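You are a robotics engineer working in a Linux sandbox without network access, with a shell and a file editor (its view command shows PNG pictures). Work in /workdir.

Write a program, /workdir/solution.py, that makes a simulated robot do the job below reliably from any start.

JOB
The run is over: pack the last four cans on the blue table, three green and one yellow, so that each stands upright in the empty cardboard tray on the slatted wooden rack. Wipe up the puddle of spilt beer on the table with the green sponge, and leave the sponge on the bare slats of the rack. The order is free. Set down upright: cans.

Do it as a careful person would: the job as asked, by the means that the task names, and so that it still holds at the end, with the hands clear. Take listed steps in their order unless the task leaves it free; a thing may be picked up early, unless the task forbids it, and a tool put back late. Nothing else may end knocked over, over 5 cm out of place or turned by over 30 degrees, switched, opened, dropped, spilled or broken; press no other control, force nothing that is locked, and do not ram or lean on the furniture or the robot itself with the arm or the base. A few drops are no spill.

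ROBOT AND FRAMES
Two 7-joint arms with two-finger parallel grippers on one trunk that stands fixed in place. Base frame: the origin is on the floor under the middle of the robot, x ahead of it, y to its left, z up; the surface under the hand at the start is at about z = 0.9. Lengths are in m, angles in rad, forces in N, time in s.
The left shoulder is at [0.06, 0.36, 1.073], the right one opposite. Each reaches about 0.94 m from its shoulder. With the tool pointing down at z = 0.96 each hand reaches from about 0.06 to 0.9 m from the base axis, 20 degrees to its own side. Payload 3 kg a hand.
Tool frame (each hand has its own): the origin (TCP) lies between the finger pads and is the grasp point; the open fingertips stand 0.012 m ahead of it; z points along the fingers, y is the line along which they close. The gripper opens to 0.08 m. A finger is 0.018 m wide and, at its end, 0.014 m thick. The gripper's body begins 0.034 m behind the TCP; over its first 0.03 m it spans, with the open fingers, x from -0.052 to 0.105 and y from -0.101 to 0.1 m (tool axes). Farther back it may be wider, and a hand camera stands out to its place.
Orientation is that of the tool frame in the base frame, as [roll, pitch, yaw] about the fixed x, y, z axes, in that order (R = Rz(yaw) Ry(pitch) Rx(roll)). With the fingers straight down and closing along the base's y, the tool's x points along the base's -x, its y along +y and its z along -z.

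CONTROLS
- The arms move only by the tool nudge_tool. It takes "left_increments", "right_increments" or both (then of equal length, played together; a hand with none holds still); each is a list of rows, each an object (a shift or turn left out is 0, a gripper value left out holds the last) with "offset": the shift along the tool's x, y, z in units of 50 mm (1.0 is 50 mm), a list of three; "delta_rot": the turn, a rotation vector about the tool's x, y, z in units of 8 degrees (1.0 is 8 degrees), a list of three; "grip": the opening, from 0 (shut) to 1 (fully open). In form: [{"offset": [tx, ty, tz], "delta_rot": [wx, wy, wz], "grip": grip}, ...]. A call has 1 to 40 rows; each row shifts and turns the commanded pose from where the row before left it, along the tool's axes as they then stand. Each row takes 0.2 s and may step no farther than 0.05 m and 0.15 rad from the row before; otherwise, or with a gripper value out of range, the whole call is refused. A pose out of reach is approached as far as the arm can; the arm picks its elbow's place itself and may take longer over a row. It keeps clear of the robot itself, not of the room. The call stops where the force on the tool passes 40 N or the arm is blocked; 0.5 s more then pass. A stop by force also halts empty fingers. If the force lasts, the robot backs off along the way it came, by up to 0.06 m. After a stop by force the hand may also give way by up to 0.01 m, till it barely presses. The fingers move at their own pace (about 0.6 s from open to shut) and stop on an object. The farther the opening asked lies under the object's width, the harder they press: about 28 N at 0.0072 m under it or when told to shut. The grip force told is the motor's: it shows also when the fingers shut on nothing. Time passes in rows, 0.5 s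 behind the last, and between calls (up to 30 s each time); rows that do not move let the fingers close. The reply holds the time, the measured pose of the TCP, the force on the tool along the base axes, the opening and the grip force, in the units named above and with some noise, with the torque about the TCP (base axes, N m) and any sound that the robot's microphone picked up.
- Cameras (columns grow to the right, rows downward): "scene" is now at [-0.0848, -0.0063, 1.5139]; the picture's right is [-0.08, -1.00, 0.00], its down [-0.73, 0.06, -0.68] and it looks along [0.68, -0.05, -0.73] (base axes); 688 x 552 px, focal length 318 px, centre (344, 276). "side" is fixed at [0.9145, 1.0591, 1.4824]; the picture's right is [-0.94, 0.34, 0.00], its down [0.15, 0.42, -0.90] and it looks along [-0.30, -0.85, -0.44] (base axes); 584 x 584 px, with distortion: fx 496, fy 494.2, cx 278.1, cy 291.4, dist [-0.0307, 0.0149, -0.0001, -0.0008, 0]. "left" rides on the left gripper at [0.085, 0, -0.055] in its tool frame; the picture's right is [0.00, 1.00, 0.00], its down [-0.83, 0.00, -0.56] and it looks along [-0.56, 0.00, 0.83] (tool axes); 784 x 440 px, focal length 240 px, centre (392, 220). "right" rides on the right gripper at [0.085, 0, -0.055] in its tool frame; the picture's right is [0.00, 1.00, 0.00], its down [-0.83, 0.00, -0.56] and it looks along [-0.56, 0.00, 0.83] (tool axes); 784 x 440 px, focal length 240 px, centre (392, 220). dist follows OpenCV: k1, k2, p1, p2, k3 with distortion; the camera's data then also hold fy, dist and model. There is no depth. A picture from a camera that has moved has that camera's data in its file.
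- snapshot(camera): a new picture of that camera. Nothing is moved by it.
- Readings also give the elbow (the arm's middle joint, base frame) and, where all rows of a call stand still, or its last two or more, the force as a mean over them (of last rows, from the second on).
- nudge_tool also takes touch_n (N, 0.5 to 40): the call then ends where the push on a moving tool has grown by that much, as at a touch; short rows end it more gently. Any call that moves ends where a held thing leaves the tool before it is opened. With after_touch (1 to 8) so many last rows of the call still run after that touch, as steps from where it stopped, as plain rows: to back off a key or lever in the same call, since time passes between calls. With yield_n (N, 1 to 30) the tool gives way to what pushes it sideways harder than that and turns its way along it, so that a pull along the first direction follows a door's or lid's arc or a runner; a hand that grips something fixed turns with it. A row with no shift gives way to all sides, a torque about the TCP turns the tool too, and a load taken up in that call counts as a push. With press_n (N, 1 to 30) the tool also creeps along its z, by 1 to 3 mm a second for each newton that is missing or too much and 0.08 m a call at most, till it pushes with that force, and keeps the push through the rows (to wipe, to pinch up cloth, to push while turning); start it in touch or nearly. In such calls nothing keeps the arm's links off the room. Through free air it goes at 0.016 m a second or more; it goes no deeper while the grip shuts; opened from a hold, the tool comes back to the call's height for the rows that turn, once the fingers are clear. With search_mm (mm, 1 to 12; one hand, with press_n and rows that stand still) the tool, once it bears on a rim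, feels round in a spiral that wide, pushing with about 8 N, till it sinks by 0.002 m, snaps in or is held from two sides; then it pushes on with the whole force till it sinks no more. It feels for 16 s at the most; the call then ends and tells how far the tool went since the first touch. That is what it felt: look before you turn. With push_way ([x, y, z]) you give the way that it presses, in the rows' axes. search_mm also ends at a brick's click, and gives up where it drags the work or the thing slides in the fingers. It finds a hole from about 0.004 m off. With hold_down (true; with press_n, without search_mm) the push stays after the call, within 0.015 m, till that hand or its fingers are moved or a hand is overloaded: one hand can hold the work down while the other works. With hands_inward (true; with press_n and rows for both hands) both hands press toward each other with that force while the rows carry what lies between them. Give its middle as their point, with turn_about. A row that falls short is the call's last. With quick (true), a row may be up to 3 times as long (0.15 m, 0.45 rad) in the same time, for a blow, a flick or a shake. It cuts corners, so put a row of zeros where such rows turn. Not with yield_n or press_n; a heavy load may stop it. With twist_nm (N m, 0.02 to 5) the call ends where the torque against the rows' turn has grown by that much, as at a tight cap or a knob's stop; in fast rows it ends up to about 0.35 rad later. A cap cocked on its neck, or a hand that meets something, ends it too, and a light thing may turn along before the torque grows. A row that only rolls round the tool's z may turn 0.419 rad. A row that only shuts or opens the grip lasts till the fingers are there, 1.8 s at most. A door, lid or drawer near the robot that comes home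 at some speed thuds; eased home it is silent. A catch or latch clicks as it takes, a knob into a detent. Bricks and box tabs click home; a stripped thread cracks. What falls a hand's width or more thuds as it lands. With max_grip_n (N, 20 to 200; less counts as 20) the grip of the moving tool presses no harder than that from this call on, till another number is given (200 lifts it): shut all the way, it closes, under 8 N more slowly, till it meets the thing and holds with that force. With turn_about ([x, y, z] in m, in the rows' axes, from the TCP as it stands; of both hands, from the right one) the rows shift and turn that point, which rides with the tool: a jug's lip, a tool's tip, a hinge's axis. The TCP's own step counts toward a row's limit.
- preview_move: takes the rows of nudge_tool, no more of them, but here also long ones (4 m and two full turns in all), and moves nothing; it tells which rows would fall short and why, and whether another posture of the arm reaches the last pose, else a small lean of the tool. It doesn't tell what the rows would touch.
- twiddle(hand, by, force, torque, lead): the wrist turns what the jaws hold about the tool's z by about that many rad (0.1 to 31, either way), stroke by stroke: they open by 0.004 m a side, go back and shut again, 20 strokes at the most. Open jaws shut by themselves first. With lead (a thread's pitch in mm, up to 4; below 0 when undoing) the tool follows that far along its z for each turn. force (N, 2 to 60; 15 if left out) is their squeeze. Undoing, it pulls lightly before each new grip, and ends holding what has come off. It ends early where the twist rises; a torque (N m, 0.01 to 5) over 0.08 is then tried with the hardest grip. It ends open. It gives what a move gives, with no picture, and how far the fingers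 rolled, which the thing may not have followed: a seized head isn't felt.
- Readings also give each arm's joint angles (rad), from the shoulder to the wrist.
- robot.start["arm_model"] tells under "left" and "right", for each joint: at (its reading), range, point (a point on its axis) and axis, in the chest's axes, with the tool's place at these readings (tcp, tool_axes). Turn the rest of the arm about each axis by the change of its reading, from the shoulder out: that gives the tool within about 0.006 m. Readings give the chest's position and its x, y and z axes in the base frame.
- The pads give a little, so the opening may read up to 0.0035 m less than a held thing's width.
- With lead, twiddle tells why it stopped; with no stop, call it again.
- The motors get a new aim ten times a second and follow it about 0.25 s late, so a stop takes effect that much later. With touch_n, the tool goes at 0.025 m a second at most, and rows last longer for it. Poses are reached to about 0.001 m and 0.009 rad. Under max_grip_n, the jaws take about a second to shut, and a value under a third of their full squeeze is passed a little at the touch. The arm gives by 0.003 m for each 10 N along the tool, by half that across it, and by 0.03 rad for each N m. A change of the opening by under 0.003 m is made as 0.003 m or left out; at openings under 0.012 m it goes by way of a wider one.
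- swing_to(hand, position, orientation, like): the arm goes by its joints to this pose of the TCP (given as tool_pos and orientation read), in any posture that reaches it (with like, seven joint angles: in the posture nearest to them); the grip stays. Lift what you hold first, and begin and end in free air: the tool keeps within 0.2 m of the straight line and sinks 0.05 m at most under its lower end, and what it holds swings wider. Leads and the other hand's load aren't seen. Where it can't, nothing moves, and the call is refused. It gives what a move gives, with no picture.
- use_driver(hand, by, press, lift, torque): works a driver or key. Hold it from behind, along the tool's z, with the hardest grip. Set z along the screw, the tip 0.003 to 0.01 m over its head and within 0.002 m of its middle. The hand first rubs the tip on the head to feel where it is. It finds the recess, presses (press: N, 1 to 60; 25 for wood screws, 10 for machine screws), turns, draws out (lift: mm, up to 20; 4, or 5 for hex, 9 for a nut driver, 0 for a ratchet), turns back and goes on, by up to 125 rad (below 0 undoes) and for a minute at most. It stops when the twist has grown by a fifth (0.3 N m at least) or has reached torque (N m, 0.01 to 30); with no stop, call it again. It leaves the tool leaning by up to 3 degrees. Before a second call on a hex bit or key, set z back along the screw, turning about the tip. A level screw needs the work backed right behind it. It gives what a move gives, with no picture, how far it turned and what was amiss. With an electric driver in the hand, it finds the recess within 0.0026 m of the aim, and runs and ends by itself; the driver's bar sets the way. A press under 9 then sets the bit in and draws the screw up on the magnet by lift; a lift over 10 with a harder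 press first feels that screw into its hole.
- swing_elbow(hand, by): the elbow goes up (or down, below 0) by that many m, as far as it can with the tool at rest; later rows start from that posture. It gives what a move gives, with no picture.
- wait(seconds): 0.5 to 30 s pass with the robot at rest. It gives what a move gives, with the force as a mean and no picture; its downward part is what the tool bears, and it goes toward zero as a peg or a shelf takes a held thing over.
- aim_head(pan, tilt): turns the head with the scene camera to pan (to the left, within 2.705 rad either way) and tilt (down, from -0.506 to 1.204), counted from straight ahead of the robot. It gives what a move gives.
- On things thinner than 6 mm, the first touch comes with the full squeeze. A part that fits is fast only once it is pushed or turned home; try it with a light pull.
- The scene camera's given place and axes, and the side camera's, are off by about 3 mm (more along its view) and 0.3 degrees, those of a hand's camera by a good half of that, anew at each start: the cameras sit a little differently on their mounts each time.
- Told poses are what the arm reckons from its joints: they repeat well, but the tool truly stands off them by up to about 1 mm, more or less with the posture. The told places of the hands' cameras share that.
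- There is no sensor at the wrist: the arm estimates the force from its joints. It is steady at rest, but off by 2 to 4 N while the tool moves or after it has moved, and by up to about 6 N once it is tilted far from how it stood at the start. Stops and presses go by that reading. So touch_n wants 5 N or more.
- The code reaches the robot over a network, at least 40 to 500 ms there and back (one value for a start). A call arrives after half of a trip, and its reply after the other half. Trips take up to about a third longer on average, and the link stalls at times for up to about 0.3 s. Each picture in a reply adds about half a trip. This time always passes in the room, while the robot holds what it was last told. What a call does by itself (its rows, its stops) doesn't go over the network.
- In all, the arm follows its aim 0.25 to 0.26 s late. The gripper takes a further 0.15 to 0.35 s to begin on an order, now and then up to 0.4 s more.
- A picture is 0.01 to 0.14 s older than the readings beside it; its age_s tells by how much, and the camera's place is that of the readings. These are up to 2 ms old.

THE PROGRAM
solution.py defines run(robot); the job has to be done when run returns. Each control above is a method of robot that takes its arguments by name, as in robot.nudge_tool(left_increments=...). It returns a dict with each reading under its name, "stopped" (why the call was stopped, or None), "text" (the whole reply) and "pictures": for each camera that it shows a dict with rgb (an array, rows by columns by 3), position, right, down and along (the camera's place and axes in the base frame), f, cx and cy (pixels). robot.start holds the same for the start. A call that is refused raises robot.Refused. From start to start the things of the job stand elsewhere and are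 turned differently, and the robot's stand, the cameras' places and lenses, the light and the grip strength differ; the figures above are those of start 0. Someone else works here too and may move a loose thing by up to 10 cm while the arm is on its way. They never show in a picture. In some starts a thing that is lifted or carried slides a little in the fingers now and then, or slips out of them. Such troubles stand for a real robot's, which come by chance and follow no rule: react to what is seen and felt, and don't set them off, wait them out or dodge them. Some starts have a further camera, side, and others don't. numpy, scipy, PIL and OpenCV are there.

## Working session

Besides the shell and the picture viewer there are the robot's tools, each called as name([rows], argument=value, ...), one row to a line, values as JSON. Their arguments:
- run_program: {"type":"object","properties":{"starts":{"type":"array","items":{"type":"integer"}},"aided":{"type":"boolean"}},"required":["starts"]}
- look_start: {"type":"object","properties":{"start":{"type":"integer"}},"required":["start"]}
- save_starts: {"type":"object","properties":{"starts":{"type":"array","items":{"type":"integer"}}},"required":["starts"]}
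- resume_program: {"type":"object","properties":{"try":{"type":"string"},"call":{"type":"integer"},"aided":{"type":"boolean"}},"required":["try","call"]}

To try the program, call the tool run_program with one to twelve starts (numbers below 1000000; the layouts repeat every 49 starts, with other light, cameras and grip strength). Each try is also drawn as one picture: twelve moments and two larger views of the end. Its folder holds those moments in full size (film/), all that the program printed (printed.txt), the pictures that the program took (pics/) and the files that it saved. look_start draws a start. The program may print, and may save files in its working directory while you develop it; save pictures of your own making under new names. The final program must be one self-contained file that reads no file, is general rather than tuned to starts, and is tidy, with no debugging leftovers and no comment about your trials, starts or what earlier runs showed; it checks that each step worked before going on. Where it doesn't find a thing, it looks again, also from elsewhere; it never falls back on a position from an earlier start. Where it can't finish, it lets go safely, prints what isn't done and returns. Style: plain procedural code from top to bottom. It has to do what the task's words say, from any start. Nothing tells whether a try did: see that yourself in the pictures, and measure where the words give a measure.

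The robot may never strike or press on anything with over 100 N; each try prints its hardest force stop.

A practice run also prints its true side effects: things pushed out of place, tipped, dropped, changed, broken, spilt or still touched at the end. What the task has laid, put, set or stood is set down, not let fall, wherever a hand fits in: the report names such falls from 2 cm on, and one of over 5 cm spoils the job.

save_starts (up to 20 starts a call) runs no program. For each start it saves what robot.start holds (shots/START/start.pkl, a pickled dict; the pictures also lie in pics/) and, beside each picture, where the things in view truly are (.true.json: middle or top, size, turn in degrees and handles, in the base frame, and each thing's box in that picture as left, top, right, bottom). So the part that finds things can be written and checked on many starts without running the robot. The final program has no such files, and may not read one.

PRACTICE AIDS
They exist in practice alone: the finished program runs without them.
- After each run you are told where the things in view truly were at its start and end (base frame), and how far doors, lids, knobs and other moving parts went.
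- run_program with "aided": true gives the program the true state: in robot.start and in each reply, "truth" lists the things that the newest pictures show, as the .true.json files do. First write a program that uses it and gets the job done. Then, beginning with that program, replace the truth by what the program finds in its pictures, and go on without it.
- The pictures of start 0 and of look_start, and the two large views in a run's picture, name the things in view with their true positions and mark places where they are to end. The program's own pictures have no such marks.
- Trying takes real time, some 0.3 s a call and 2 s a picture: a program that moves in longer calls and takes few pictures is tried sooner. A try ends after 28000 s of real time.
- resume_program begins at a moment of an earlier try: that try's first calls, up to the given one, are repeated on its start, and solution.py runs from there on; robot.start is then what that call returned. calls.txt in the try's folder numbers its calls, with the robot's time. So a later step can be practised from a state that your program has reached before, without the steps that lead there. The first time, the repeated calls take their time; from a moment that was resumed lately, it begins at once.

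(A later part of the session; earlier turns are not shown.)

```bash
cd /workdir; mkdir -p dev; cat > dev/summ.py <<'E'
import pickle, json, numpy as np, glob
for s in range(49):
    st=pickle.load(open(f'shots/{s}/start.pkl','rb'))
    things={}
    T=[]
    for cam in ['scene','left','right','side']:
        try: t=json.load(open(f'shots/{s}/pics/000_{cam}.true.json'))['things']
        except: continue
        for x in t:
            key=(x['name'],tuple(x.get('centre',x.get('top'))))
            things[key]=x
    print('--',s,list(st['pictures'].keys()),st['left_tool_pos'],st['right_tool_pos'],st['head pan, tilt'],st['chest position'],np.round(st['pictures']['scene']['position'],3),st['pictures']['scene']['f'],st['pictures']['left']['f'])
    out=[]
    for (n,c),x in sorted(things.items()):
        if n in('can tab','scale power key','scale zero key'): continue
        if n=='empty tray' and 'top' in x: continue
        out.append(f"{n}{list(c)} {x.get('yaw','')} {x.get('size','') if 'can' not in n else ''}")
    print('   ','; '.join(out))
E
python3 dev/summ.py
```

```text
-- 0 ['scene', 'right', 'left', 'side'] [0.4957, 0.1927, 1.2427] [0.5406, -0.2579, 1.2422] [-0.08, 0.824] [-0.0, 0.0, 1.0731] [-0.085 -0.006  1.514] 318.0 239.9
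    dark ale can[0.38, -0.16, 0.978] -65.0 ; dark ale can[0.386, -0.279, 0.978] 5.0 ; dark ale can[0.398, -0.35, 0.978] 38.0 ; digital scale[0.566, -0.18, 0.917] 41.0 [0.151, 0.177, 0.034]; empty tray[0.812, -0.121, 0.979] -89.0 [0.414, 0.276, 0.074]; pilsner can[0.531, 0.236, 0.978] -155.0 ; slatted rack[0.88, 0.095, 0.942] -90.0 [0.88, 0.42]; sponge[0.461, 0.354, 0.916]  
-- 1 ['scene', 'right', 'left', 'side'] [0.4597, 0.2461, 1.2585] [0.5919, -0.1598, 1.2307] [0.005, 0.831] [0.0, 0.0, 1.0731] [-0.085  0.     1.513] 294.8 239.9
    dark ale can[0.386, -0.179, 0.978] 5.0 ; dark ale can[0.393, -0.093, 0.978] 88.0 ; dark ale can[0.398, -0.25, 0.978] 38.0 ; digital scale[0.566, -0.08, 0.917] 41.0 [0.151, 0.177, 0.034]; empty tray[0.812, -0.021, 0.979] -89.0 [0.414, 0.276, 0.074]; pilsner can[0.563, 0.186, 0.978] -71.0 ; slatted rack[0.88, 0.195, 0.942] -90.0 [0.88, 0.42]; sponge[0.449, 0.42, 0.916]  
-- 2 ['scene', 'right', 'left', 'side'] [0.4793, 0.0747, 1.2533] [0.4747, -0.2801, 1.2029] [-0.079, 0.663] [-0.0001, -0.0, 1.073] [-0.078 -0.007  1.527] 318.5 239.9
    dark ale can[0.386, -0.329, 0.978] 5.0 ; dark ale can[0.386, -0.212, 0.978] -124.0 ; dark ale can[0.398, -0.4, 0.978] 38.0 ; digital scale[0.566, -0.23, 0.917] 41.0 [0.151, 0.177, 0.034]; empty tray[0.812, -0.171, 0.979] -89.0 [0.414, 0.276, 0.074]; pilsner can[0.398, 0.157, 0.978] -50.0 ; slatted rack[0.88, 0.045, 0.942] -90.0 [0.88, 0.42]; sponge[0.498, 0.339, 0.916]  
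-- 3 ['scene', 'right', 'left', 'side'] [0.5025, 0.1883, 1.2049] [0.5552, -0.3018, 1.2529] [0.0, 0.705] [0.0, -0.0, 1.0729] [-0.079 -0.     1.524] 303.2 239.9
    dark ale can[0.336, -0.279, 0.978] 5.0 ; dark ale can[0.347, -0.124, 0.978] 111.0 ; dark ale can[0.348, -0.35, 0.978] 38.0 ; digital scale[0.516, -0.18, 0.917] 41.0 [0.151, 0.177, 0.034]; empty tray[0.762, -0.121, 0.979] -89.0 [0.414, 0.276, 0.074]; pilsner can[0.425, 0.089, 0.978] 46.0 ; slatted rack[0.83, 0.095, 0.942] -90.0 [0.88, 0.42]; sponge[0.527, 0.271, 0.916]  
-- 4 ['scene', 'right', 'left', 'side'] [0.5867, 0.2626, 1.2662] [0.4822, -0.2038, 1.2604] [-0.082, 0.658] [0.0001, -0.0001, 1.0731] [-0.078 -0.007  1.528] 292.5 239.9
    dark ale can[0.383, -0.134, 0.978] -59.0 ; dark ale can[0.386, -0.279, 0.978] 5.0 ; dark ale can[0.398, -0.35, 0.978] 38.0 ; digital scale[0.566, -0.18, 0.917] 41.0 [0.151, 0.177, 0.034]; pilsner can[0.543, 0.208, 0.978] 86.0 ; slatted rack[0.88, 0.095, 0.942] -90.0 [0.88, 0.42]; sponge[0.585, 0.318, 0.916]  
-- 5 ['scene', 'right', 'left', 'side'] [0.4741, 0.2153, 1.2442] [0.5479, -0.1599, 1.2249] [0.14, 0.789] [-0.0002, -0.0001, 1.0731] [-0.084  0.011  1.517] 296.8 239.9
    dark ale can[0.386, -0.179, 0.978] 5.0 ; dark ale can[0.392, -0.109, 0.978] 125.0 ; dark ale can[0.398, -0.25, 0.978] 38.0 ; digital scale[0.566, -0.08, 0.917] 41.0 [0.151, 0.177, 0.034]; empty tray[0.812, -0.021, 0.979] -89.0 [0.414, 0.276, 0.074]; pilsner can[0.522, 0.347, 0.978] 26.0 ; slatted rack[0.88, 0.195, 0.942] -90.0 [0.88, 0.42]; sponge[0.41, 0.388, 0.916]  
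-- 6 ['scene', 'right', 'left', 'side'] [0.5769, 0.1575, 1.266] [0.5391, -0.2962, 1.2388] [0.005, 0.799] [0.0001, 0.0, 1.073] [-0.083  0.     1.516] 321.6 239.9
    dark ale can[0.386, -0.229, 0.978] 5.0 ; dark ale can[0.39, -0.139, 0.978] 15.0 ; dark ale can[0.398, -0.3, 0.978] 38.0 ; digital scale[0.566, -0.13, 0.917] 41.0 [0.151, 0.177, 0.034]; empty tray[0.812, -0.071, 0.979] -89.0 [0.414, 0.276, 0.074]; pilsner can[0.457, 0.243, 0.978] -119.0 ; slatted rack[0.88, 0.145, 0.942] -90.0 [0.88, 0.42]; sponge[0.412, 0.132, 0.916]  
-- 7 ['scene', 'right', 'left', 'side'] [0.534, 0.287, 1.2265] [0.6094, -0.1853, 1.1672] [0.194, 0.714] [0.0, 0.0, 1.073] [-0.081  0.016  1.523] 270.5 239.9
    dark ale can[0.386, -0.179, 0.978] 5.0 ; dark ale can[0.392, -0.109, 0.978] 125.0 ; dark ale can[0.398, -0.25, 0.978] 38.0 ; digital scale[0.566, -0.08, 0.917] 41.0 [0.151, 0.177, 0.034]; empty tray[0.812, -0.021, 0.979] -89.0 [0.414, 0.276, 0.074]; pilsner can[0.548, 0.178, 0.978] -126.0 ; slatted rack[0.88, 0.195, 0.942] -90.0 [0.88, 0.42]; sponge[0.509, 0.506, 0.916]  
-- 8 ['scene', 'right', 'left', 'side'] [0.4853, 0.1739, 1.2679] [0.5481, -0.2418, 1.1836] [0.012, 0.695] [-0.0001, 0.0001, 1.0729] [-7.900e-02  1.000e-03  1.525e+00] 350.6 239.9
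    dark ale can[0.386, -0.229, 0.978] 5.0 ; dark ale can[0.392, -0.159, 0.978] 125.0 ; dark ale can[0.398, -0.3, 0.978] 38.0 ; digital scale[0.566, -0.13, 0.917] 41.0 [0.151, 0.177, 0.034]; empty tray[0.812, -0.071, 0.979] -89.0 [0.414, 0.276, 0.074]; pilsner can[0.551, 0.233, 0.978] -4.0 ; slatted rack[0.88, 0.145, 0.942] -90.0 [0.88, 0.42]; sponge[0.453, 0.366, 0.916]  
-- 9 ['scene', 'right', 'left', 'side'] [0.4623, 0.1471, 1.2379] [0.4796, -0.2241, 1.1818] [-0.134, 0.546] [0.0, -0.0, 1.073] [-0.075 -0.012  1.538] 273.5 239.9
    dark ale can[0.43, -0.177, 0.978] 72.0 ; dark ale can[0.436, -0.279, 0.978] 5.0 ; dark ale can[0.448, -0.35, 0.978] 38.0 ; digital scale[0.616, -0.18, 0.917] 41.0 [0.151, 0.177, 0.034]; pilsner can[0.552, 0.195, 0.978] -126.0 ; slatted rack[0.93, 0.095, 0.942] -90.0 [0.88, 0.42]; sponge[0.565, 0.374, 0.916]  
-- 10 ['scene', 'right', 'left', 'side'] [0.5694, 0.1542, 1.1759] [0.5542, -0.3491, 1.1749] [-0.023, 0.684] [-0.0001, -0.0, 1.0729] [-0.078 -0.002  1.526] 265.0 239.9
    dark ale can[0.336, -0.279, 0.978] 5.0 ; dark ale can[0.342, -0.209, 0.978] 125.0 ; dark ale can[0.348, -0.35, 0.978] 38.0 ; digital scale[0.516, -0.18, 0.917] 41.0 [0.151, 0.177, 0.034]; empty tray[0.762, -0.121, 0.979] -89.0 [0.414, 0.276, 0.074]; pilsner can[0.524, 0.087, 0.978] -141.0 ; slatted rack[0.83, 0.095, 0.942] -90.0 [0.88, 0.42]; sponge[0.479, 0.278, 0.916]  
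-- 11 ['scene', 'right', 'left', 'side'] [0.4781, 0.2026, 1.2581] [0.4954, -0.2191, 1.2656] [0.005, 0.782] [0.0, -0.0, 1.0731] [-0.082  0.     1.517] 289.3 239.9
    dark ale can[0.386, -0.229, 0.978] 5.0 ; dark ale can[0.389, -0.097, 0.978] -29.0 ; dark ale can[0.398, -0.3, 0.978] 38.0 ; digital scale[0.566, -0.13, 0.917] 41.0 [0.151, 0.177, 0.034]; pilsner can[0.59, 0.143, 0.978] -42.0 ; slatted rack[0.88, 0.145, 0.942] -90.0 [0.88, 0.42]; sponge[0.419, 0.299, 0.916]  
-- 12 ['scene', 'right', 'left', 'side'] [0.5651, 0.1499, 1.2544] [0.5899, -0.3076, 1.2006] [-0.145, 0.78] [-0.0001, -0.0001, 1.0729] [-0.083 -0.012  1.517] 267.4 239.9
    dark ale can[0.386, -0.279, 0.978] 5.0 ; dark ale can[0.389, -0.166, 0.978] -59.0 ; dark ale can[0.398, -0.35, 0.978] 38.0 ; digital scale[0.566, -0.18, 0.917] 41.0 [0.151, 0.177, 0.034]; empty tray[0.812, -0.121, 0.979] -89.0 [0.414, 0.276, 0.074]; pilsner can[0.455, 0.084, 0.978] -19.0 ; slatted rack[0.88, 0.095, 0.942] -90.0 [0.88, 0.42]; sponge[0.408, 0.296, 0.916]  
-- 13 ['scene', 'right', 'left', 'side'] [0.5527, 0.2509, 1.2139] [0.5099, -0.1538, 1.2556] [0.063, 0.801] [-0.0001, -0.0001, 1.0731] [-0.084  0.005  1.516] 286.2 239.9
    dark ale can[0.386, -0.229, 0.978] 5.0 ; dark ale can[0.386, -0.128, 0.978] -89.0 ; dark ale can[0.398, -0.3, 0.978] 38.0 ; digital scale[0.566, -0.13, 0.917] 41.0 [0.151, 0.177, 0.034]; empty tray[0.812, -0.071, 0.979] -89.0 [0.414, 0.276, 0.074]; pilsner can[0.45, 0.229, 0.978] -26.0 ; slatted rack[0.88, 0.145, 0.942] -90.0 [0.88, 0.42]; sponge[0.575, 0.428, 0.916]  
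-- 14 ['scene', 'right', 'left', 'side'] [0.5027, 0.1918, 1.2641] [0.5803, -0.2606, 1.191] [-0.049, 0.67] [0.0001, 0.0001, 1.0731] [-0.078 -0.004  1.527] 331.6 239.9
    dark ale can[0.386, -0.279, 0.978] 5.0 ; dark ale can[0.392, -0.125, 0.978] 25.0 ; dark ale can[0.398, -0.35, 0.978] 38.0 ; digital scale[0.566, -0.18, 0.917] 41.0 [0.151, 0.177, 0.034]; empty tray[0.812, -0.121, 0.979] -89.0 [0.414, 0.276, 0.074]; pilsner can[0.526, 0.073, 0.978] -35.0 ; slatted rack[0.88, 0.095, 0.942] -90.0 [0.88, 0.42]; sponge[0.498, 0.275, 0.916]  
-- 15 ['scene', 'right', 'left', 'side'] [0.5098, 0.2101, 1.1891] [0.5973, -0.2195, 1.2686] [0.103, 0.539] [0.0, 0.0, 1.0729] [-0.074  0.009  1.538] 256.9 239.9
    dark ale can[0.43, -0.115, 0.978] 11.0 ; dark ale can[0.436, -0.229, 0.978] 5.0 ; dark ale can[0.448, -0.3, 0.978] 38.0 ; digital scale[0.616, -0.13, 0.917] 41.0 [0.151, 0.177, 0.034]; empty tray[0.862, -0.071, 0.979] -89.0 [0.414, 0.276, 0.074]; pilsner can[0.602, 0.182, 0.978] 97.0 ; slatted rack[0.93, 0.145, 0.942] -90.0 [0.88, 0.42]; sponge[0.568, 0.322, 0.916]  
-- 16 ['scene', 'right', 'left', 'side'] [0.577, 0.253, 1.2468] [0.6321, -0.1906, 1.2614] [0.042, 0.689] [0.0002, 0.0001, 1.073] [-0.079  0.004  1.525] 320.4 239.9
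    dark ale can[0.43, -0.101, 0.978] -57.0 ; dark ale can[0.436, -0.229, 0.978] 5.0 ; dark ale can[0.448, -0.3, 0.978] 38.0 ; digital scale[0.616, -0.13, 0.917] 41.0 [0.151, 0.177, 0.034]; empty tray[0.862, -0.071, 0.979] -89.0 [0.414, 0.276, 0.074]; pilsner can[0.496, 0.3, 0.978] 119.0 ; slatted rack[0.93, 0.145, 0.942] -90.0 [0.88, 0.42]; sponge[0.642, 0.388, 0.916]  
-- 17 ['scene', 'right', 'left', 'side'] [0.5618, 0.1976, 1.2055] [0.6003, -0.2848, 1.2476] [-0.045, 0.805] [-0.0001, -0.0002, 1.0729] [-0.084 -0.004  1.515] 277.2 239.9
    dark ale can[0.39, -0.089, 0.978] 25.0 ; dark ale can[0.391, -0.194, 0.978] 127.0 ; dark ale can[0.398, -0.3, 0.978] 38.0 ; digital scale[0.566, -0.13, 0.917] 41.0 [0.151, 0.177, 0.034]; empty tray[0.812, -0.071, 0.979] -89.0 [0.414, 0.276, 0.074]; pilsner can[0.522, 0.127, 0.978] -168.0 ; slatted rack[0.88, 0.145, 0.942] -90.0 [0.88, 0.42]; sponge[0.405, 0.192, 0.916]  
-- 18 ['scene', 'right', 'left', 'side'] [0.5647, 0.2329, 1.2743] [0.5911, -0.2452, 1.1805] [0.084, 0.6] [-0.0001, -0.0, 1.073] [-0.076  0.007  1.533] 300.8 239.9
    dark ale can[0.386, -0.229, 0.978] 5.0 ; dark ale can[0.392, -0.106, 0.978] 57.0 ; dark ale can[0.398, -0.3, 0.978] 38.0 ; digital scale[0.566, -0.13, 0.917] 41.0 [0.151, 0.177, 0.034]; empty tray[0.812, -0.071, 0.979] -89.0 [0.414, 0.276, 0.074]; pilsner can[0.466, 0.295, 0.978] 103.0 ; slatted rack[0.88, 0.145, 0.942] -90.0 [0.88, 0.42]; sponge[0.443, 0.426, 0.916]  
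-- 19 ['scene', 'right', 'left', 'side'] [0.5481, 0.2626, 1.2002] [0.6499, -0.2316, 1.2101] [-0.026, 0.681] [-0.0, -0.0001, 1.0732] [-0.078 -0.002  1.526] 316.6 239.9
    dark ale can[0.386, -0.229, 0.978] 5.0 ; dark ale can[0.392, -0.142, 0.978] -173.0 ; dark ale can[0.398, -0.3, 0.978] 38.0 ; digital scale[0.566, -0.13, 0.917] 41.0 [0.151, 0.177, 0.034]; empty tray[0.812, -0.071, 0.979] -89.0 [0.414, 0.276, 0.074]; pilsner can[0.389, 0.174, 0.978] 138.0 ; slatted rack[0.88, 0.145, 0.942] -90.0 [0.88, 0.42]; sponge[0.535, 0.275, 0.916]  
-- 20 ['scene', 'right', 'left', 'side'] [0.4752, 0.0987, 1.2437] [0.4522, -0.3114, 1.2404] [-0.127, 0.785] [-0.0001, 0.0001, 1.073] [-0.083 -0.01   1.517] 334.5 239.9
    dark ale can[0.386, -0.279, 0.978] 5.0 ; dark ale can[0.392, -0.209, 0.978] 125.0 ; dark ale can[0.398, -0.35, 0.978] 38.0 ; digital scale[0.566, -0.18, 0.917] 41.0 [0.151, 0.177, 0.034]; pilsner can[0.484, 0.09, 0.978] -78.0 ; slatted rack[0.88, 0.095, 0.942] -90.0 [0.88, 0.42]; sponge[0.46, 0.271, 0.916]  
-- 21 ['scene', 'right', 'left', 'side'] [0.5957, 0.3552, 1.1756] [0.6494, -0.253, 1.2397] [0.077, 0.663] [0.0001, 0.0001, 1.0729] [-0.078  0.007  1.527] 327.2 239.9
    dark ale can[0.386, -0.229, 0.978] 5.0 ; dark ale can[0.398, -0.3, 0.978] 38.0 ; dark ale can[0.403, -0.088, 0.978] 178.0 ; digital scale[0.566, -0.13, 0.917] 41.0 [0.151, 0.177, 0.034]; empty tray[0.812, -0.071, 0.979] -89.0 [0.414, 0.276, 0.074]; pilsner can[0.465, 0.249, 0.978] 89.0 ; red stop button[0.7, 0.683, 0.967]  ; slatted rack[0.88, 0.145, 0.942] -90.0 [0.88, 0.42]; sponge[0.437, 0.464, 0.916]  
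-- 22 ['scene', 'right', 'left', 'side'] [0.5198, 0.2322, 1.246] [0.4748, -0.225, 1.2473] [-0.091, 0.798] [-0.0, 0.0, 1.0731] [-0.084 -0.007  1.516] 279.1 239.9
    dark ale can[0.379, -0.037, 0.978] -148.0 ; dark ale can[0.386, -0.179, 0.978] 5.0 ; dark ale can[0.398, -0.25, 0.978] 38.0 ; digital scale[0.566, -0.08, 0.917] 41.0 [0.151, 0.177, 0.034]; pilsner can[0.528, 0.132, 0.978] 143.0 ; slatted rack[0.88, 0.195, 0.942] -90.0 [0.88, 0.42]; sponge[0.397, 0.299, 0.916]  
-- 23 ['scene', 'right', 'left', 'side'] [0.4911, 0.2417, 1.2329] [0.607, -0.1555, 1.1991] [0.127, 0.78] [-0.0002, 0.0001, 1.073] [-0.083  0.01   1.518] 304.0 239.9
    dark ale can[0.386, -0.179, 0.978] 5.0 ; dark ale can[0.391, -0.039, 0.978] 169.0 ; dark ale can[0.398, -0.25, 0.978] 38.0 ; digital scale[0.566, -0.08, 0.917] 41.0 [0.151, 0.177, 0.034]; empty tray[0.812, -0.021, 0.979] -89.0 [0.414, 0.276, 0.074]; pilsner can[0.39, 0.188, 0.978] -1.0 ; slatted rack[0.88, 0.195, 0.942] -90.0 [0.88, 0.42]; sponge[0.549, 0.45, 0.916]  
-- 24 ['scene', 'right', 'left', 'side'] [0.5758, 0.3162, 1.181] [0.6227, -0.2086, 1.1854] [-0.012, 0.714] [-0.0, -0.0, 1.0731] [-8.000e-02 -1.000e-03  1.523e+00] 308.2 239.9
    dark ale can[0.436, -0.179, 0.978] 5.0 ; dark ale can[0.44, -0.087, 0.978] -165.0 ; dark ale can[0.448, -0.25, 0.978] 38.0 ; digital scale[0.616, -0.08, 0.917] 41.0 [0.151, 0.177, 0.034]; empty tray[0.862, -0.021, 0.979] -89.0 [0.414, 0.276, 0.074]; pilsner can[0.439, 0.261, 0.978] 107.0 ; slatted rack[0.93, 0.195, 0.942] -90.0 [0.88, 0.42]; sponge[0.627, 0.417, 0.916]  
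-- 25 ['scene', 'right', 'left', 'side'] [0.5449, 0.1885, 1.1857] [0.5228, -0.1953, 1.2722] [-0.063, 0.724] [-0.0001, -0.0001, 1.0731] [-0.08  -0.005  1.522] 332.0 239.9
    dark ale can[0.386, -0.229, 0.978] 5.0 ; dark ale can[0.392, -0.159, 0.978] 125.0 ; dark ale can[0.398, -0.3, 0.978] 38.0 ; digital scale[0.566, -0.13, 0.917] 41.0 [0.151, 0.177, 0.034]; empty tray[0.812, -0.071, 0.979] -89.0 [0.414, 0.276, 0.074]; pilsner can[0.6, 0.078, 0.978] -19.0 ; slatted rack[0.88, 0.145, 0.942] -90.0 [0.88, 0.42]; sponge[0.551, 0.305, 0.916]  
-- 26 ['scene', 'right', 'left', 'side'] [0.6144, 0.2041, 1.2539] [0.5158, -0.2386, 1.2091] [-0.066, 0.726] [-0.0, 0.0, 1.073] [-0.08  -0.006  1.522] 275.4 239.9
    dark ale can[0.386, -0.279, 0.978] 5.0 ; dark ale can[0.388, -0.165, 0.978] -37.0 ; dark ale can[0.398, -0.35, 0.978] 38.0 ; digital scale[0.566, -0.18, 0.917] 41.0 [0.151, 0.177, 0.034]; empty tray[0.812, -0.121, 0.979] -89.0 [0.414, 0.276, 0.074]; pilsner can[0.415, 0.164, 0.978] -54.0 ; slatted rack[0.88, 0.095, 0.942] -90.0 [0.88, 0.42]; sponge[0.558, 0.216, 0.916]  
-- 27 ['scene', 'right', 'left', 'side'] [0.5624, 0.2508, 1.1786] [0.6097, -0.256, 1.2672] [0.099, 0.661] [0.0, -0.0003, 1.073] [-0.078  0.009  1.527] 341.9 239.9
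    dark ale can[0.436, -0.179, 0.978] 5.0 ; dark ale can[0.442, -0.109, 0.978] 125.0 ; dark ale can[0.448, -0.25, 0.978] 38.0 ; digital scale[0.616, -0.08, 0.917] 41.0 [0.151, 0.177, 0.034]; pilsner can[0.502, 0.314, 0.978] -157.0 ; slatted rack[0.93, 0.195, 0.942] -90.0 [0.88, 0.42]; sponge[0.639, 0.428, 0.916]  
-- 28 ['scene', 'right', 'left', 'side'] [0.6531, 0.2276, 1.1763] [0.4819, -0.3293, 1.1804] [-0.108, 0.602] [-0.0001, 0.0001, 1.0729] [-0.076 -0.01   1.533] 339.4 239.9
    dark ale can[0.386, -0.279, 0.978] 5.0 ; dark ale can[0.392, -0.209, 0.978] 125.0 ; dark ale can[0.398, -0.35, 0.978] 38.0 ; digital scale[0.566, -0.18, 0.917] 41.0 [0.151, 0.177, 0.034]; empty tray[0.812, -0.121, 0.979] -89.0 [0.414, 0.276, 0.074]; four-pack carrier[1.032, 0.26, 0.948] -87.0 [0.127, 0.127, 0.012]; pilsner can[0.588, 0.257, 0.978] 2.0 ; slatted rack[0.88, 0.095, 0.942] -90.0 [0.88, 0.42]; sponge[0.419, 0.112, 0.916]  
-- 29 ['scene', 'right', 'left', 'side'] [0.6227, 0.2752, 1.266] [0.6352, -0.2151, 1.2256] [0.089, 0.782] [0.0001, -0.0001, 1.0731] [-0.083  0.007  1.517] 335.3 239.9
    dark ale can[0.386, -0.229, 0.978] 5.0 ; dark ale can[0.392, -0.159, 0.978] 125.0 ; dark ale can[0.398, -0.3, 0.978] 38.0 ; digital scale[0.566, -0.13, 0.917] 41.0 [0.151, 0.177, 0.034]; empty tray[0.812, -0.071, 0.979] -89.0 [0.414, 0.276, 0.074]; pilsner can[0.547, 0.128, 0.978] 109.0 ; slatted rack[0.88, 0.145, 0.942] -90.0 [0.88, 0.42]; sponge[0.379, 0.458, 0.916]  
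-- 30 ['scene', 'right', 'left', 'side'] [0.5685, 0.336, 1.2389] [0.4832, -0.2003, 1.2577] [0.098, 0.592] [0.0001, -0.0, 1.0729] [-0.076  0.009  1.534] 280.9 239.9
    dark ale can[0.386, -0.179, 0.978] 5.0 ; dark ale can[0.394, -0.085, 0.978] -12.0 ; dark ale can[0.398, -0.25, 0.978] 38.0 ; digital scale[0.566, -0.08, 0.917] 41.0 [0.151, 0.177, 0.034]; pilsner can[0.433, 0.184, 0.978] 88.0 ; slatted rack[0.88, 0.195, 0.942] -90.0 [0.88, 0.42]; sponge[0.411, 0.325, 0.916]  
-- 31 ['scene', 'right', 'left', 'side'] [0.5306, 0.1491, 1.1748] [0.5164, -0.2631, 1.2443] [0.007, 0.894] [0.0, -0.0002, 1.073] [-8.800e-02  1.000e-03  1.508e+00] 305.2 239.9
    dark ale can[0.329, -0.157, 0.978] -166.0 ; dark ale can[0.336, -0.279, 0.978] 5.0 ; dark ale can[0.348, -0.35, 0.978] 38.0 ; digital scale[0.516, -0.18, 0.917] 41.0 [0.151, 0.177, 0.034]; empty tray[0.762, -0.121, 0.979] -89.0 [0.414, 0.276, 0.074]; pilsner can[0.477, 0.024, 0.978] 43.0 ; slatted rack[0.83, 0.095, 0.942] -90.0 [0.88, 0.42]; sponge[0.342, 0.399, 0.916]  
-- 32 ['scene', 'right', 'left', 'side'] [0.5965, 0.3155, 1.2393] [0.617, -0.2009, 1.1751] [0.157, 0.606] [0.0001, -0.0001, 1.073] [-0.077  0.014  1.532] 284.5 239.9
    dark ale can[0.486, -0.129, 0.978] 5.0 ; dark ale can[0.497, -0.013, 0.978] -89.0 ; dark ale can[0.498, -0.2, 0.978] 38.0 ; digital scale[0.666, -0.03, 0.917] 41.0 [0.151, 0.177, 0.034]; empty tray[0.912, 0.029, 0.979] -89.0 [0.414, 0.276, 0.074]; pilsner can[0.685, 0.288, 0.978] 109.0 ; slatted rack[0.98, 0.245, 0.942] -90.0 [0.88, 0.42]; sponge[0.533, 0.289, 0.916]  
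-- 33 ['scene', 'right', 'left', 'side'] [0.5034, 0.1445, 1.1698] [0.6126, -0.336, 1.2353] [-0.014, 0.583] [0.0, 0.0001, 1.073] [-7.500e-02 -1.000e-03  1.534e+00] 273.1 239.9
    dark ale can[0.386, -0.329, 0.978] 5.0 ; dark ale can[0.392, -0.259, 0.978] 125.0 ; dark ale can[0.398, -0.4, 0.978] 38.0 ; digital scale[0.566, -0.23, 0.917] 41.0 [0.151, 0.177, 0.034]; empty tray[0.812, -0.171, 0.979] -89.0 [0.414, 0.276, 0.074]; pilsner can[0.422, 0.089, 0.978] -116.0 ; slatted rack[0.88, 0.045, 0.942] -90.0 [0.88, 0.42]; sponge[0.6, 0.323, 0.916]  
-- 34 ['scene', 'right', 'left', 'side'] [0.5884, 0.2652, 1.1824] [0.6182, -0.2222, 1.1917] [0.0, 0.84] [0.0, -0.0, 1.073] [-0.085  0.     1.513] 357.0 239.9
    dark ale can[0.386, -0.179, 0.978] 5.0 ; dark ale can[0.392, -0.109, 0.978] 125.0 ; dark ale can[0.398, -0.25, 0.978] 38.0 ; digital scale[0.566, -0.08, 0.917] 41.0 [0.151, 0.177, 0.034]; empty tray[0.812, -0.021, 0.979] -89.0 [0.414, 0.276, 0.074]; pilsner can[0.378, 0.224, 0.978] 20.0 ; slatted rack[0.88, 0.195, 0.942] -90.0 [0.88, 0.42]; sponge[0.581, 0.412, 0.916]  
-- 35 ['scene', 'right', 'left', 'side'] [0.5701, 0.3594, 1.2385] [0.4756, -0.0962, 1.2621] [0.099, 0.679] [0.0, -0.0001, 1.0731] [-0.079  0.009  1.526] 334.1 239.9
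    dark ale can[0.386, -0.179, 0.978] 5.0 ; dark ale can[0.394, -0.065, 0.978] -67.0 ; dark ale can[0.398, -0.25, 0.978] 38.0 ; digital scale[0.566, -0.08, 0.917] 41.0 [0.151, 0.177, 0.034]; pilsner can[0.587, 0.269, 0.978] -60.0 ; slatted rack[0.88, 0.195, 0.942] -90.0 [0.88, 0.42]; sponge[0.499, 0.45, 0.916]  
-- 36 ['scene', 'right', 'left', 'side'] [0.367, 0.5212, 1.2741] [0.4845, 0.0204, 1.1954] [0.447, 0.871] [-0.0001, 0.0001, 1.0728] [-0.094  0.033  1.51 ] 262.2 239.9
    dark ale can[0.428, 0.197, 0.978] -38.0 ; dark ale can[0.506, 0.111, 0.978] 50.0 ; dark ale can[0.564, 0.07, 0.978] 83.0 ; digital scale[0.563, 0.309, 0.917] 86.0 [0.151, 0.177, 0.034]; pilsner can[0.353, 0.479, 0.978] -32.0 ; slatted rack[0.59, 0.725, 0.942] -45.0 [0.88, 0.42]; sponge[0.196, 0.619, 0.916]  
-- 37 ['scene', 'right', 'left', 'side'] [0.5087, 0.1467, 1.234] [0.6284, -0.3047, 1.1859] [-0.19, 0.815] [0.0, -0.0, 1.0728] [-0.086 -0.015  1.515] 263.1 239.9
    dark ale can[0.386, -0.229, 0.978] 5.0 ; dark ale can[0.398, -0.3, 0.978] 38.0 ; dark ale can[0.4, -0.117, 0.978] -12.0 ; digital scale[0.566, -0.13, 0.917] 41.0 [0.151, 0.177, 0.034]; empty tray[0.812, -0.071, 0.979] -89.0 [0.414, 0.276, 0.074]; pilsner can[0.565, 0.112, 0.978] 3.0 ; slatted rack[0.88, 0.145, 0.942] -90.0 [0.88, 0.42]; sponge[0.436, 0.197, 0.916]  
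-- 38 ['scene', 'right', 'left', 'side'] [0.5774, 0.2548, 1.1943] [0.6111, -0.1704, 1.2671] [-0.133, 0.845] [0.0, -0.0, 1.073] [-0.086 -0.01   1.512] 341.5 239.9
    dark ale can[0.386, -0.179, 0.978] 5.0 ; dark ale can[0.392, -0.109, 0.978] 125.0 ; dark ale can[0.398, -0.25, 0.978] 38.0 ; digital scale[0.566, -0.08, 0.917] 41.0 [0.151, 0.177, 0.034]; empty tray[0.812, -0.021, 0.979] -89.0 [0.414, 0.276, 0.074]; pilsner can[0.6, 0.198, 0.978] 58.0 ; slatted rack[0.88, 0.195, 0.942] -90.0 [0.88, 0.42]; sponge[0.477, 0.263, 0.916]  
-- 39 ['scene', 'right', 'left', 'side'] [0.5745, 0.2197, 1.1916] [0.475, -0.2107, 1.2197] [0.061, 0.785] [0.0, -0.0, 1.0731] [-0.083  0.005  1.517] 329.6 239.9
    dark ale can[0.436, -0.229, 0.978] 5.0 ; dark ale can[0.44, -0.137, 0.978] 3.0 ; dark ale can[0.448, -0.3, 0.978] 38.0 ; digital scale[0.616, -0.13, 0.917] 41.0 [0.151, 0.177, 0.034]; pilsner can[0.626, 0.126, 0.978] -75.0 ; slatted rack[0.93, 0.145, 0.942] -90.0 [0.88, 0.42]; sponge[0.612, 0.455, 0.916]  
-- 40 ['scene', 'right', 'left', 'side'] [0.6128, 0.2863, 1.1666] [0.5881, -0.3237, 1.219] [-0.124, 0.784] [-0.0002, 0.0, 1.0727] [-0.083 -0.01   1.517] 296.8 239.9
    dark ale can[0.386, -0.229, 0.978] 5.0 ; dark ale can[0.392, -0.159, 0.978] 125.0 ; dark ale can[0.398, -0.3, 0.978] 38.0 ; digital scale[0.566, -0.13, 0.917] 41.0 [0.151, 0.177, 0.034]; empty tray[0.812, -0.071, 0.979] -89.0 [0.414, 0.276, 0.074]; pilsner can[0.585, 0.122, 0.978] 86.0 ; slatted rack[0.88, 0.145, 0.942] -90.0 [0.88, 0.42]; sponge[0.395, 0.303, 0.916]  
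-- 41 ['scene', 'right', 'left', 'side'] [0.6672, 0.2031, 1.2092] [0.4915, -0.29, 1.2507] [0.009, 0.726] [-0.0001, -0.0001, 1.0731] [-8.000e-02  1.000e-03  1.522e+00] 276.8 239.9
    dark ale can[0.336, -0.279, 0.978] 5.0 ; dark ale can[0.342, -0.209, 0.978] 125.0 ; dark ale can[0.348, -0.35, 0.978] 38.0 ; digital scale[0.516, -0.18, 0.917] 41.0 [0.151, 0.177, 0.034]; empty tray[0.762, -0.121, 0.979] -89.0 [0.414, 0.276, 0.074]; four-pack carrier[0.982, 0.26, 0.948] -87.0 [0.127, 0.127, 0.012]; pilsner can[0.464, 0.166, 0.978] 88.0 ; slatted rack[0.83, 0.095, 0.942] -90.0 [0.88, 0.42]; sponge[0.425, 0.401, 0.916]  
-- 42 ['scene', 'right', 'left', 'side'] [0.6333, 0.1787, 1.2506] [0.5138, -0.3011, 1.2531] [-0.138, 0.674] [0.0002, 0.0001, 1.073] [-0.079 -0.012  1.526] 333.5 239.9
    dark ale can[0.436, -0.279, 0.978] 5.0 ; dark ale can[0.446, -0.169, 0.978] -110.0 ; dark ale can[0.448, -0.35, 0.978] 38.0 ; digital scale[0.616, -0.18, 0.917] 41.0 [0.151, 0.177, 0.034]; pilsner can[0.633, 0.2, 0.978] -121.0 ; slatted rack[0.93, 0.095, 0.942] -90.0 [0.88, 0.42]; sponge[0.493, 0.156, 0.916]  
-- 43 ['scene', 'right', 'left', 'side'] [0.6389, 0.1602, 1.184] [0.4974, -0.2447, 1.2307] [-0.017, 0.787] [0.0001, 0.0, 1.0732] [-8.300e-02 -1.000e-03  1.517e+00] 272.0 239.9
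    dark ale can[0.383, -0.178, 0.978] -143.0 ; dark ale can[0.386, -0.279, 0.978] 5.0 ; dark ale can[0.398, -0.35, 0.978] 38.0 ; digital scale[0.566, -0.18, 0.917] 41.0 [0.151, 0.177, 0.034]; empty tray[0.812, -0.121, 0.979] -89.0 [0.414, 0.276, 0.074]; pilsner can[0.591, 0.15, 0.978] -130.0 ; slatted rack[0.88, 0.095, 0.942] -90.0 [0.88, 0.42]; sponge[0.579, 0.38, 0.916]  
-- 44 ['scene', 'right', 'left', 'side'] [0.5425, 0.1802, 1.192] [0.5614, -0.3641, 1.2579] [-0.12, 0.628] [0.0001, 0.0002, 1.073] [-0.077 -0.01   1.53 ] 287.1 239.9
    dark ale can[0.382, -0.117, 0.978] 86.0 ; dark ale can[0.386, -0.279, 0.978] 5.0 ; dark ale can[0.398, -0.35, 0.978] 38.0 ; digital scale[0.566, -0.18, 0.917] 41.0 [0.151, 0.177, 0.034]; pilsner can[0.389, 0.15, 0.978] -167.0 ; slatted rack[0.88, 0.095, 0.942] -90.0 [0.88, 0.42]; sponge[0.424, 0.282, 0.916]  
-- 45 ['scene', 'right', 'left', 'side'] [0.4669, 0.132, 1.2563] [0.4774, -0.2404, 1.2525] [-0.101, 0.822] [-0.0, 0.0, 1.073] [-0.085 -0.008  1.514] 297.0 239.9
    dark ale can[0.386, -0.279, 0.978] 5.0 ; dark ale can[0.386, -0.167, 0.978] 30.0 ; dark ale can[0.398, -0.35, 0.978] 38.0 ; digital scale[0.566, -0.18, 0.917] 41.0 [0.151, 0.177, 0.034]; pilsner can[0.512, 0.089, 0.978] -17.0 ; slatted rack[0.88, 0.095, 0.942] -90.0 [0.88, 0.42]; sponge[0.482, 0.22, 0.916]  
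-- 46 ['scene', 'right', 'left', 'side'] [0.6198, 0.168, 1.2079] [0.5412, -0.3289, 1.2656] [-0.028, 0.731] [0.0002, -0.0, 1.0729] [-0.08  -0.002  1.522] 349.0 239.9
    dark ale can[0.436, -0.279, 0.978] 5.0 ; dark ale can[0.442, -0.209, 0.978] 125.0 ; dark ale can[0.448, -0.35, 0.978] 38.0 ; digital scale[0.616, -0.18, 0.917] 41.0 [0.151, 0.177, 0.034]; empty tray[0.862, -0.121, 0.979] -89.0 [0.414, 0.276, 0.074]; pilsner can[0.592, 0.183, 0.978] -39.0 ; slatted rack[0.93, 0.095, 0.942] -90.0 [0.88, 0.42]; sponge[0.455, 0.312, 0.916]  
-- 47 ['scene', 'right', 'left', 'side'] [0.5725, 0.3453, 1.169] [0.4991, -0.1415, 1.1663] [0.073, 0.679] [0.0, -0.0001, 1.0729] [-0.078  0.006  1.526] 294.2 239.9
    dark ale can[0.386, -0.179, 0.978] 5.0 ; dark ale can[0.389, -0.094, 0.978] 7.0 ; dark ale can[0.398, -0.25, 0.978] 38.0 ; digital scale[0.566, -0.08, 0.917] 41.0 [0.151, 0.177, 0.034]; empty tray[0.812, -0.021, 0.979] -89.0 [0.414, 0.276, 0.074]; pilsner can[0.514, 0.185, 0.978] 138.0 ; slatted rack[0.88, 0.195, 0.942] -90.0 [0.88, 0.42]; sponge[0.58, 0.442, 0.916]  
-- 48 ['scene', 'right', 'left', 'side'] [0.6238, 0.1852, 1.2465] [0.5489, -0.2775, 1.2311] [-0.082, 0.806] [0.0001, 0.0001, 1.0731] [-0.084 -0.007  1.515] 282.2 239.9
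    dark ale can[0.386, -0.229, 0.978] 5.0 ; dark ale can[0.392, -0.159, 0.978] 125.0 ; dark ale can[0.398, -0.3, 0.978] 38.0 ; digital scale[0.566, -0.13, 0.917] 41.0 [0.151, 0.177, 0.034]; empty tray[0.812, -0.071, 0.979] -89.0 [0.414, 0.276, 0.074]; pilsner can[0.581, 0.23, 0.978] -5.0 ; slatted rack[0.88, 0.145, 0.942] -90.0 [0.88, 0.42]; sponge[0.395, 0.155, 0.916]  
```

```bash
cd /workdir; cat > dev/mont.py <<'E'
import pickle, sys, numpy as np, cv2
cam=sys.argv[1]; ids=[int(a) for a in sys.argv[3:]]
ims=[]
for s in ids:
    st=pickle.load(open(f'shots/{s}/start.pkl','rb'))
    im=st['pictures'][cam]['rgb'][:,:,::-1].copy()
    if cam=='scene': im=im[90:390]
    cv2.putText(im,str(s),(5,25),0,0.8,(0,255,255),2)
    ims.append(im)
n=2 if cam!='side' else 3
while len(ims)%n: ims.append(ims[0]*0)
cv2.imwrite(sys.argv[2],np.vstack([np.hstack(ims[i:i+n]) for i in range(0,len(ims),n)]))
E
python3 dev/mont.py scene dev/m1.png 0 1 2 3 4 5 6 7; python3 dev/mont.py scene dev/m2.png 8 9 10 11 12 13 14 15
```

```text
(no output)
```

View /workdir/dev/m1.png

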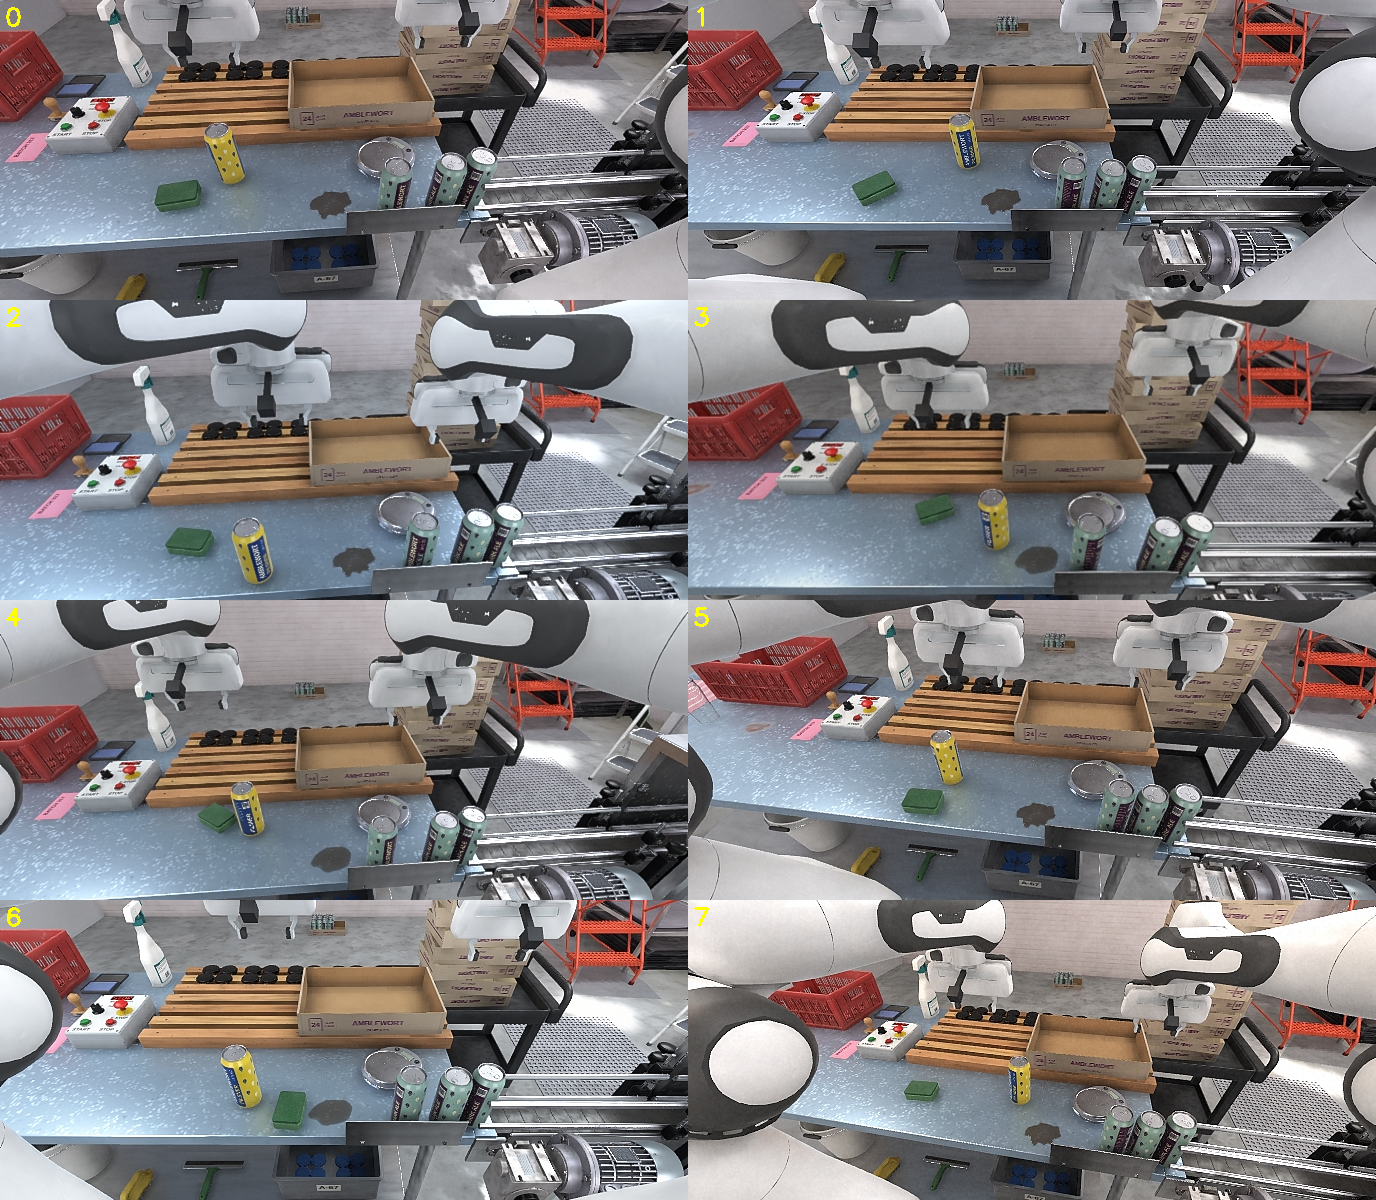

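look_start(start=36)

```text
time: 0.0
left_tool_pos: [0.367, 0.5212, 1.2741]
left_orientation: [-3.142, 0.0, -3.142]
left_wrist_force: [0.0, 0.0, 0.0]
left_torque: [0.0, 0.0, 0.0]
left_gripper_width: 0.08
left_grip_force: 0.0
left_joint angles: [-0.344, -0.635, -0.093, 2.145, -0.054, 1.628, -0.421]
left_elbow: [-0.0571, 0.3258, 1.376]
right_tool_pos: [0.4845, 0.0204, 1.1954]
right_orientation: [3.142, 0.0, -3.141]
right_wrist_force: [0.0, 0.0, 0.0]
right_torque: [0.0, 0.0, 0.0]
right_gripper_width: 0.08
right_grip_force: 0.0
right_joint angles: [0.651, 0.023, 0.08, 1.721, -0.002, 1.398, 0.731]
right_elbow: [0.1271, -0.3009, 1.387]
chest position: [-0.0001, 0.0001, 1.0728]
chest axes: [[1.0, 0.0, 0.0], [0.0, 1.0, 0.0], [0.0, 0.0, 1.0]]
head pan, tilt: [0.447, 0.871]
pictures: runs/004_start36/pics/000_scene.png, runs/004_start36/pics/000_right.png, runs/004_start36/pics/000_left.png, runs/004_start36/pics/000_side.png
```

View /workdir/runs/004_start36/pics/000_scene.png

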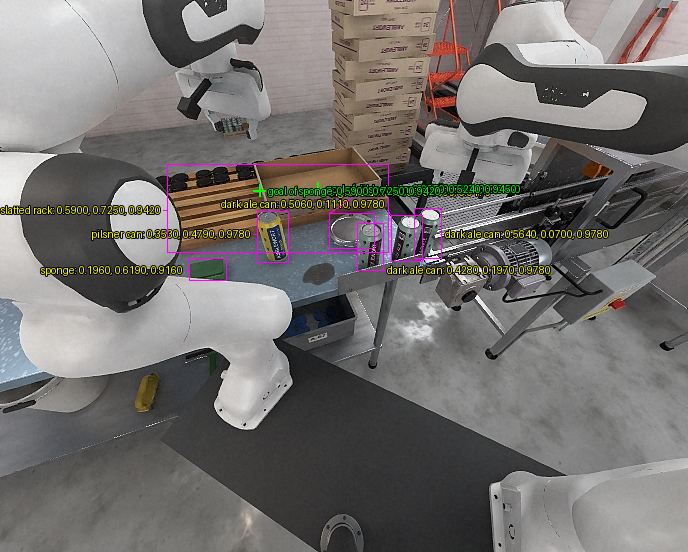

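```bash
cd /workdir; cat > dev/up.py <<'E'
import pickle, sys, numpy as np, cv2
s=int(sys.argv[1]); cam=sys.argv[2]; x0,y0,x1,y1=[int(a) for a in sys.argv[3:7]]; k=float(sys.argv[7])
st=pickle.load(open(f'shots/{s}/start.pkl','rb'))
im=st['pictures'][cam]['rgb'][y0:y1,x0:x1,::-1]
cv2.imwrite(sys.argv[8],cv2.resize(im,None,fx=k,fy=k,interpolation=cv2.INTER_CUBIC))
E
python3 dev/up.py 0 scene 110 130 530 380 3 dev/a.png; python3 dev/mont.py right dev/m2.png 1 2 3 4 5 20 36 31
```

```text
(no output)
```

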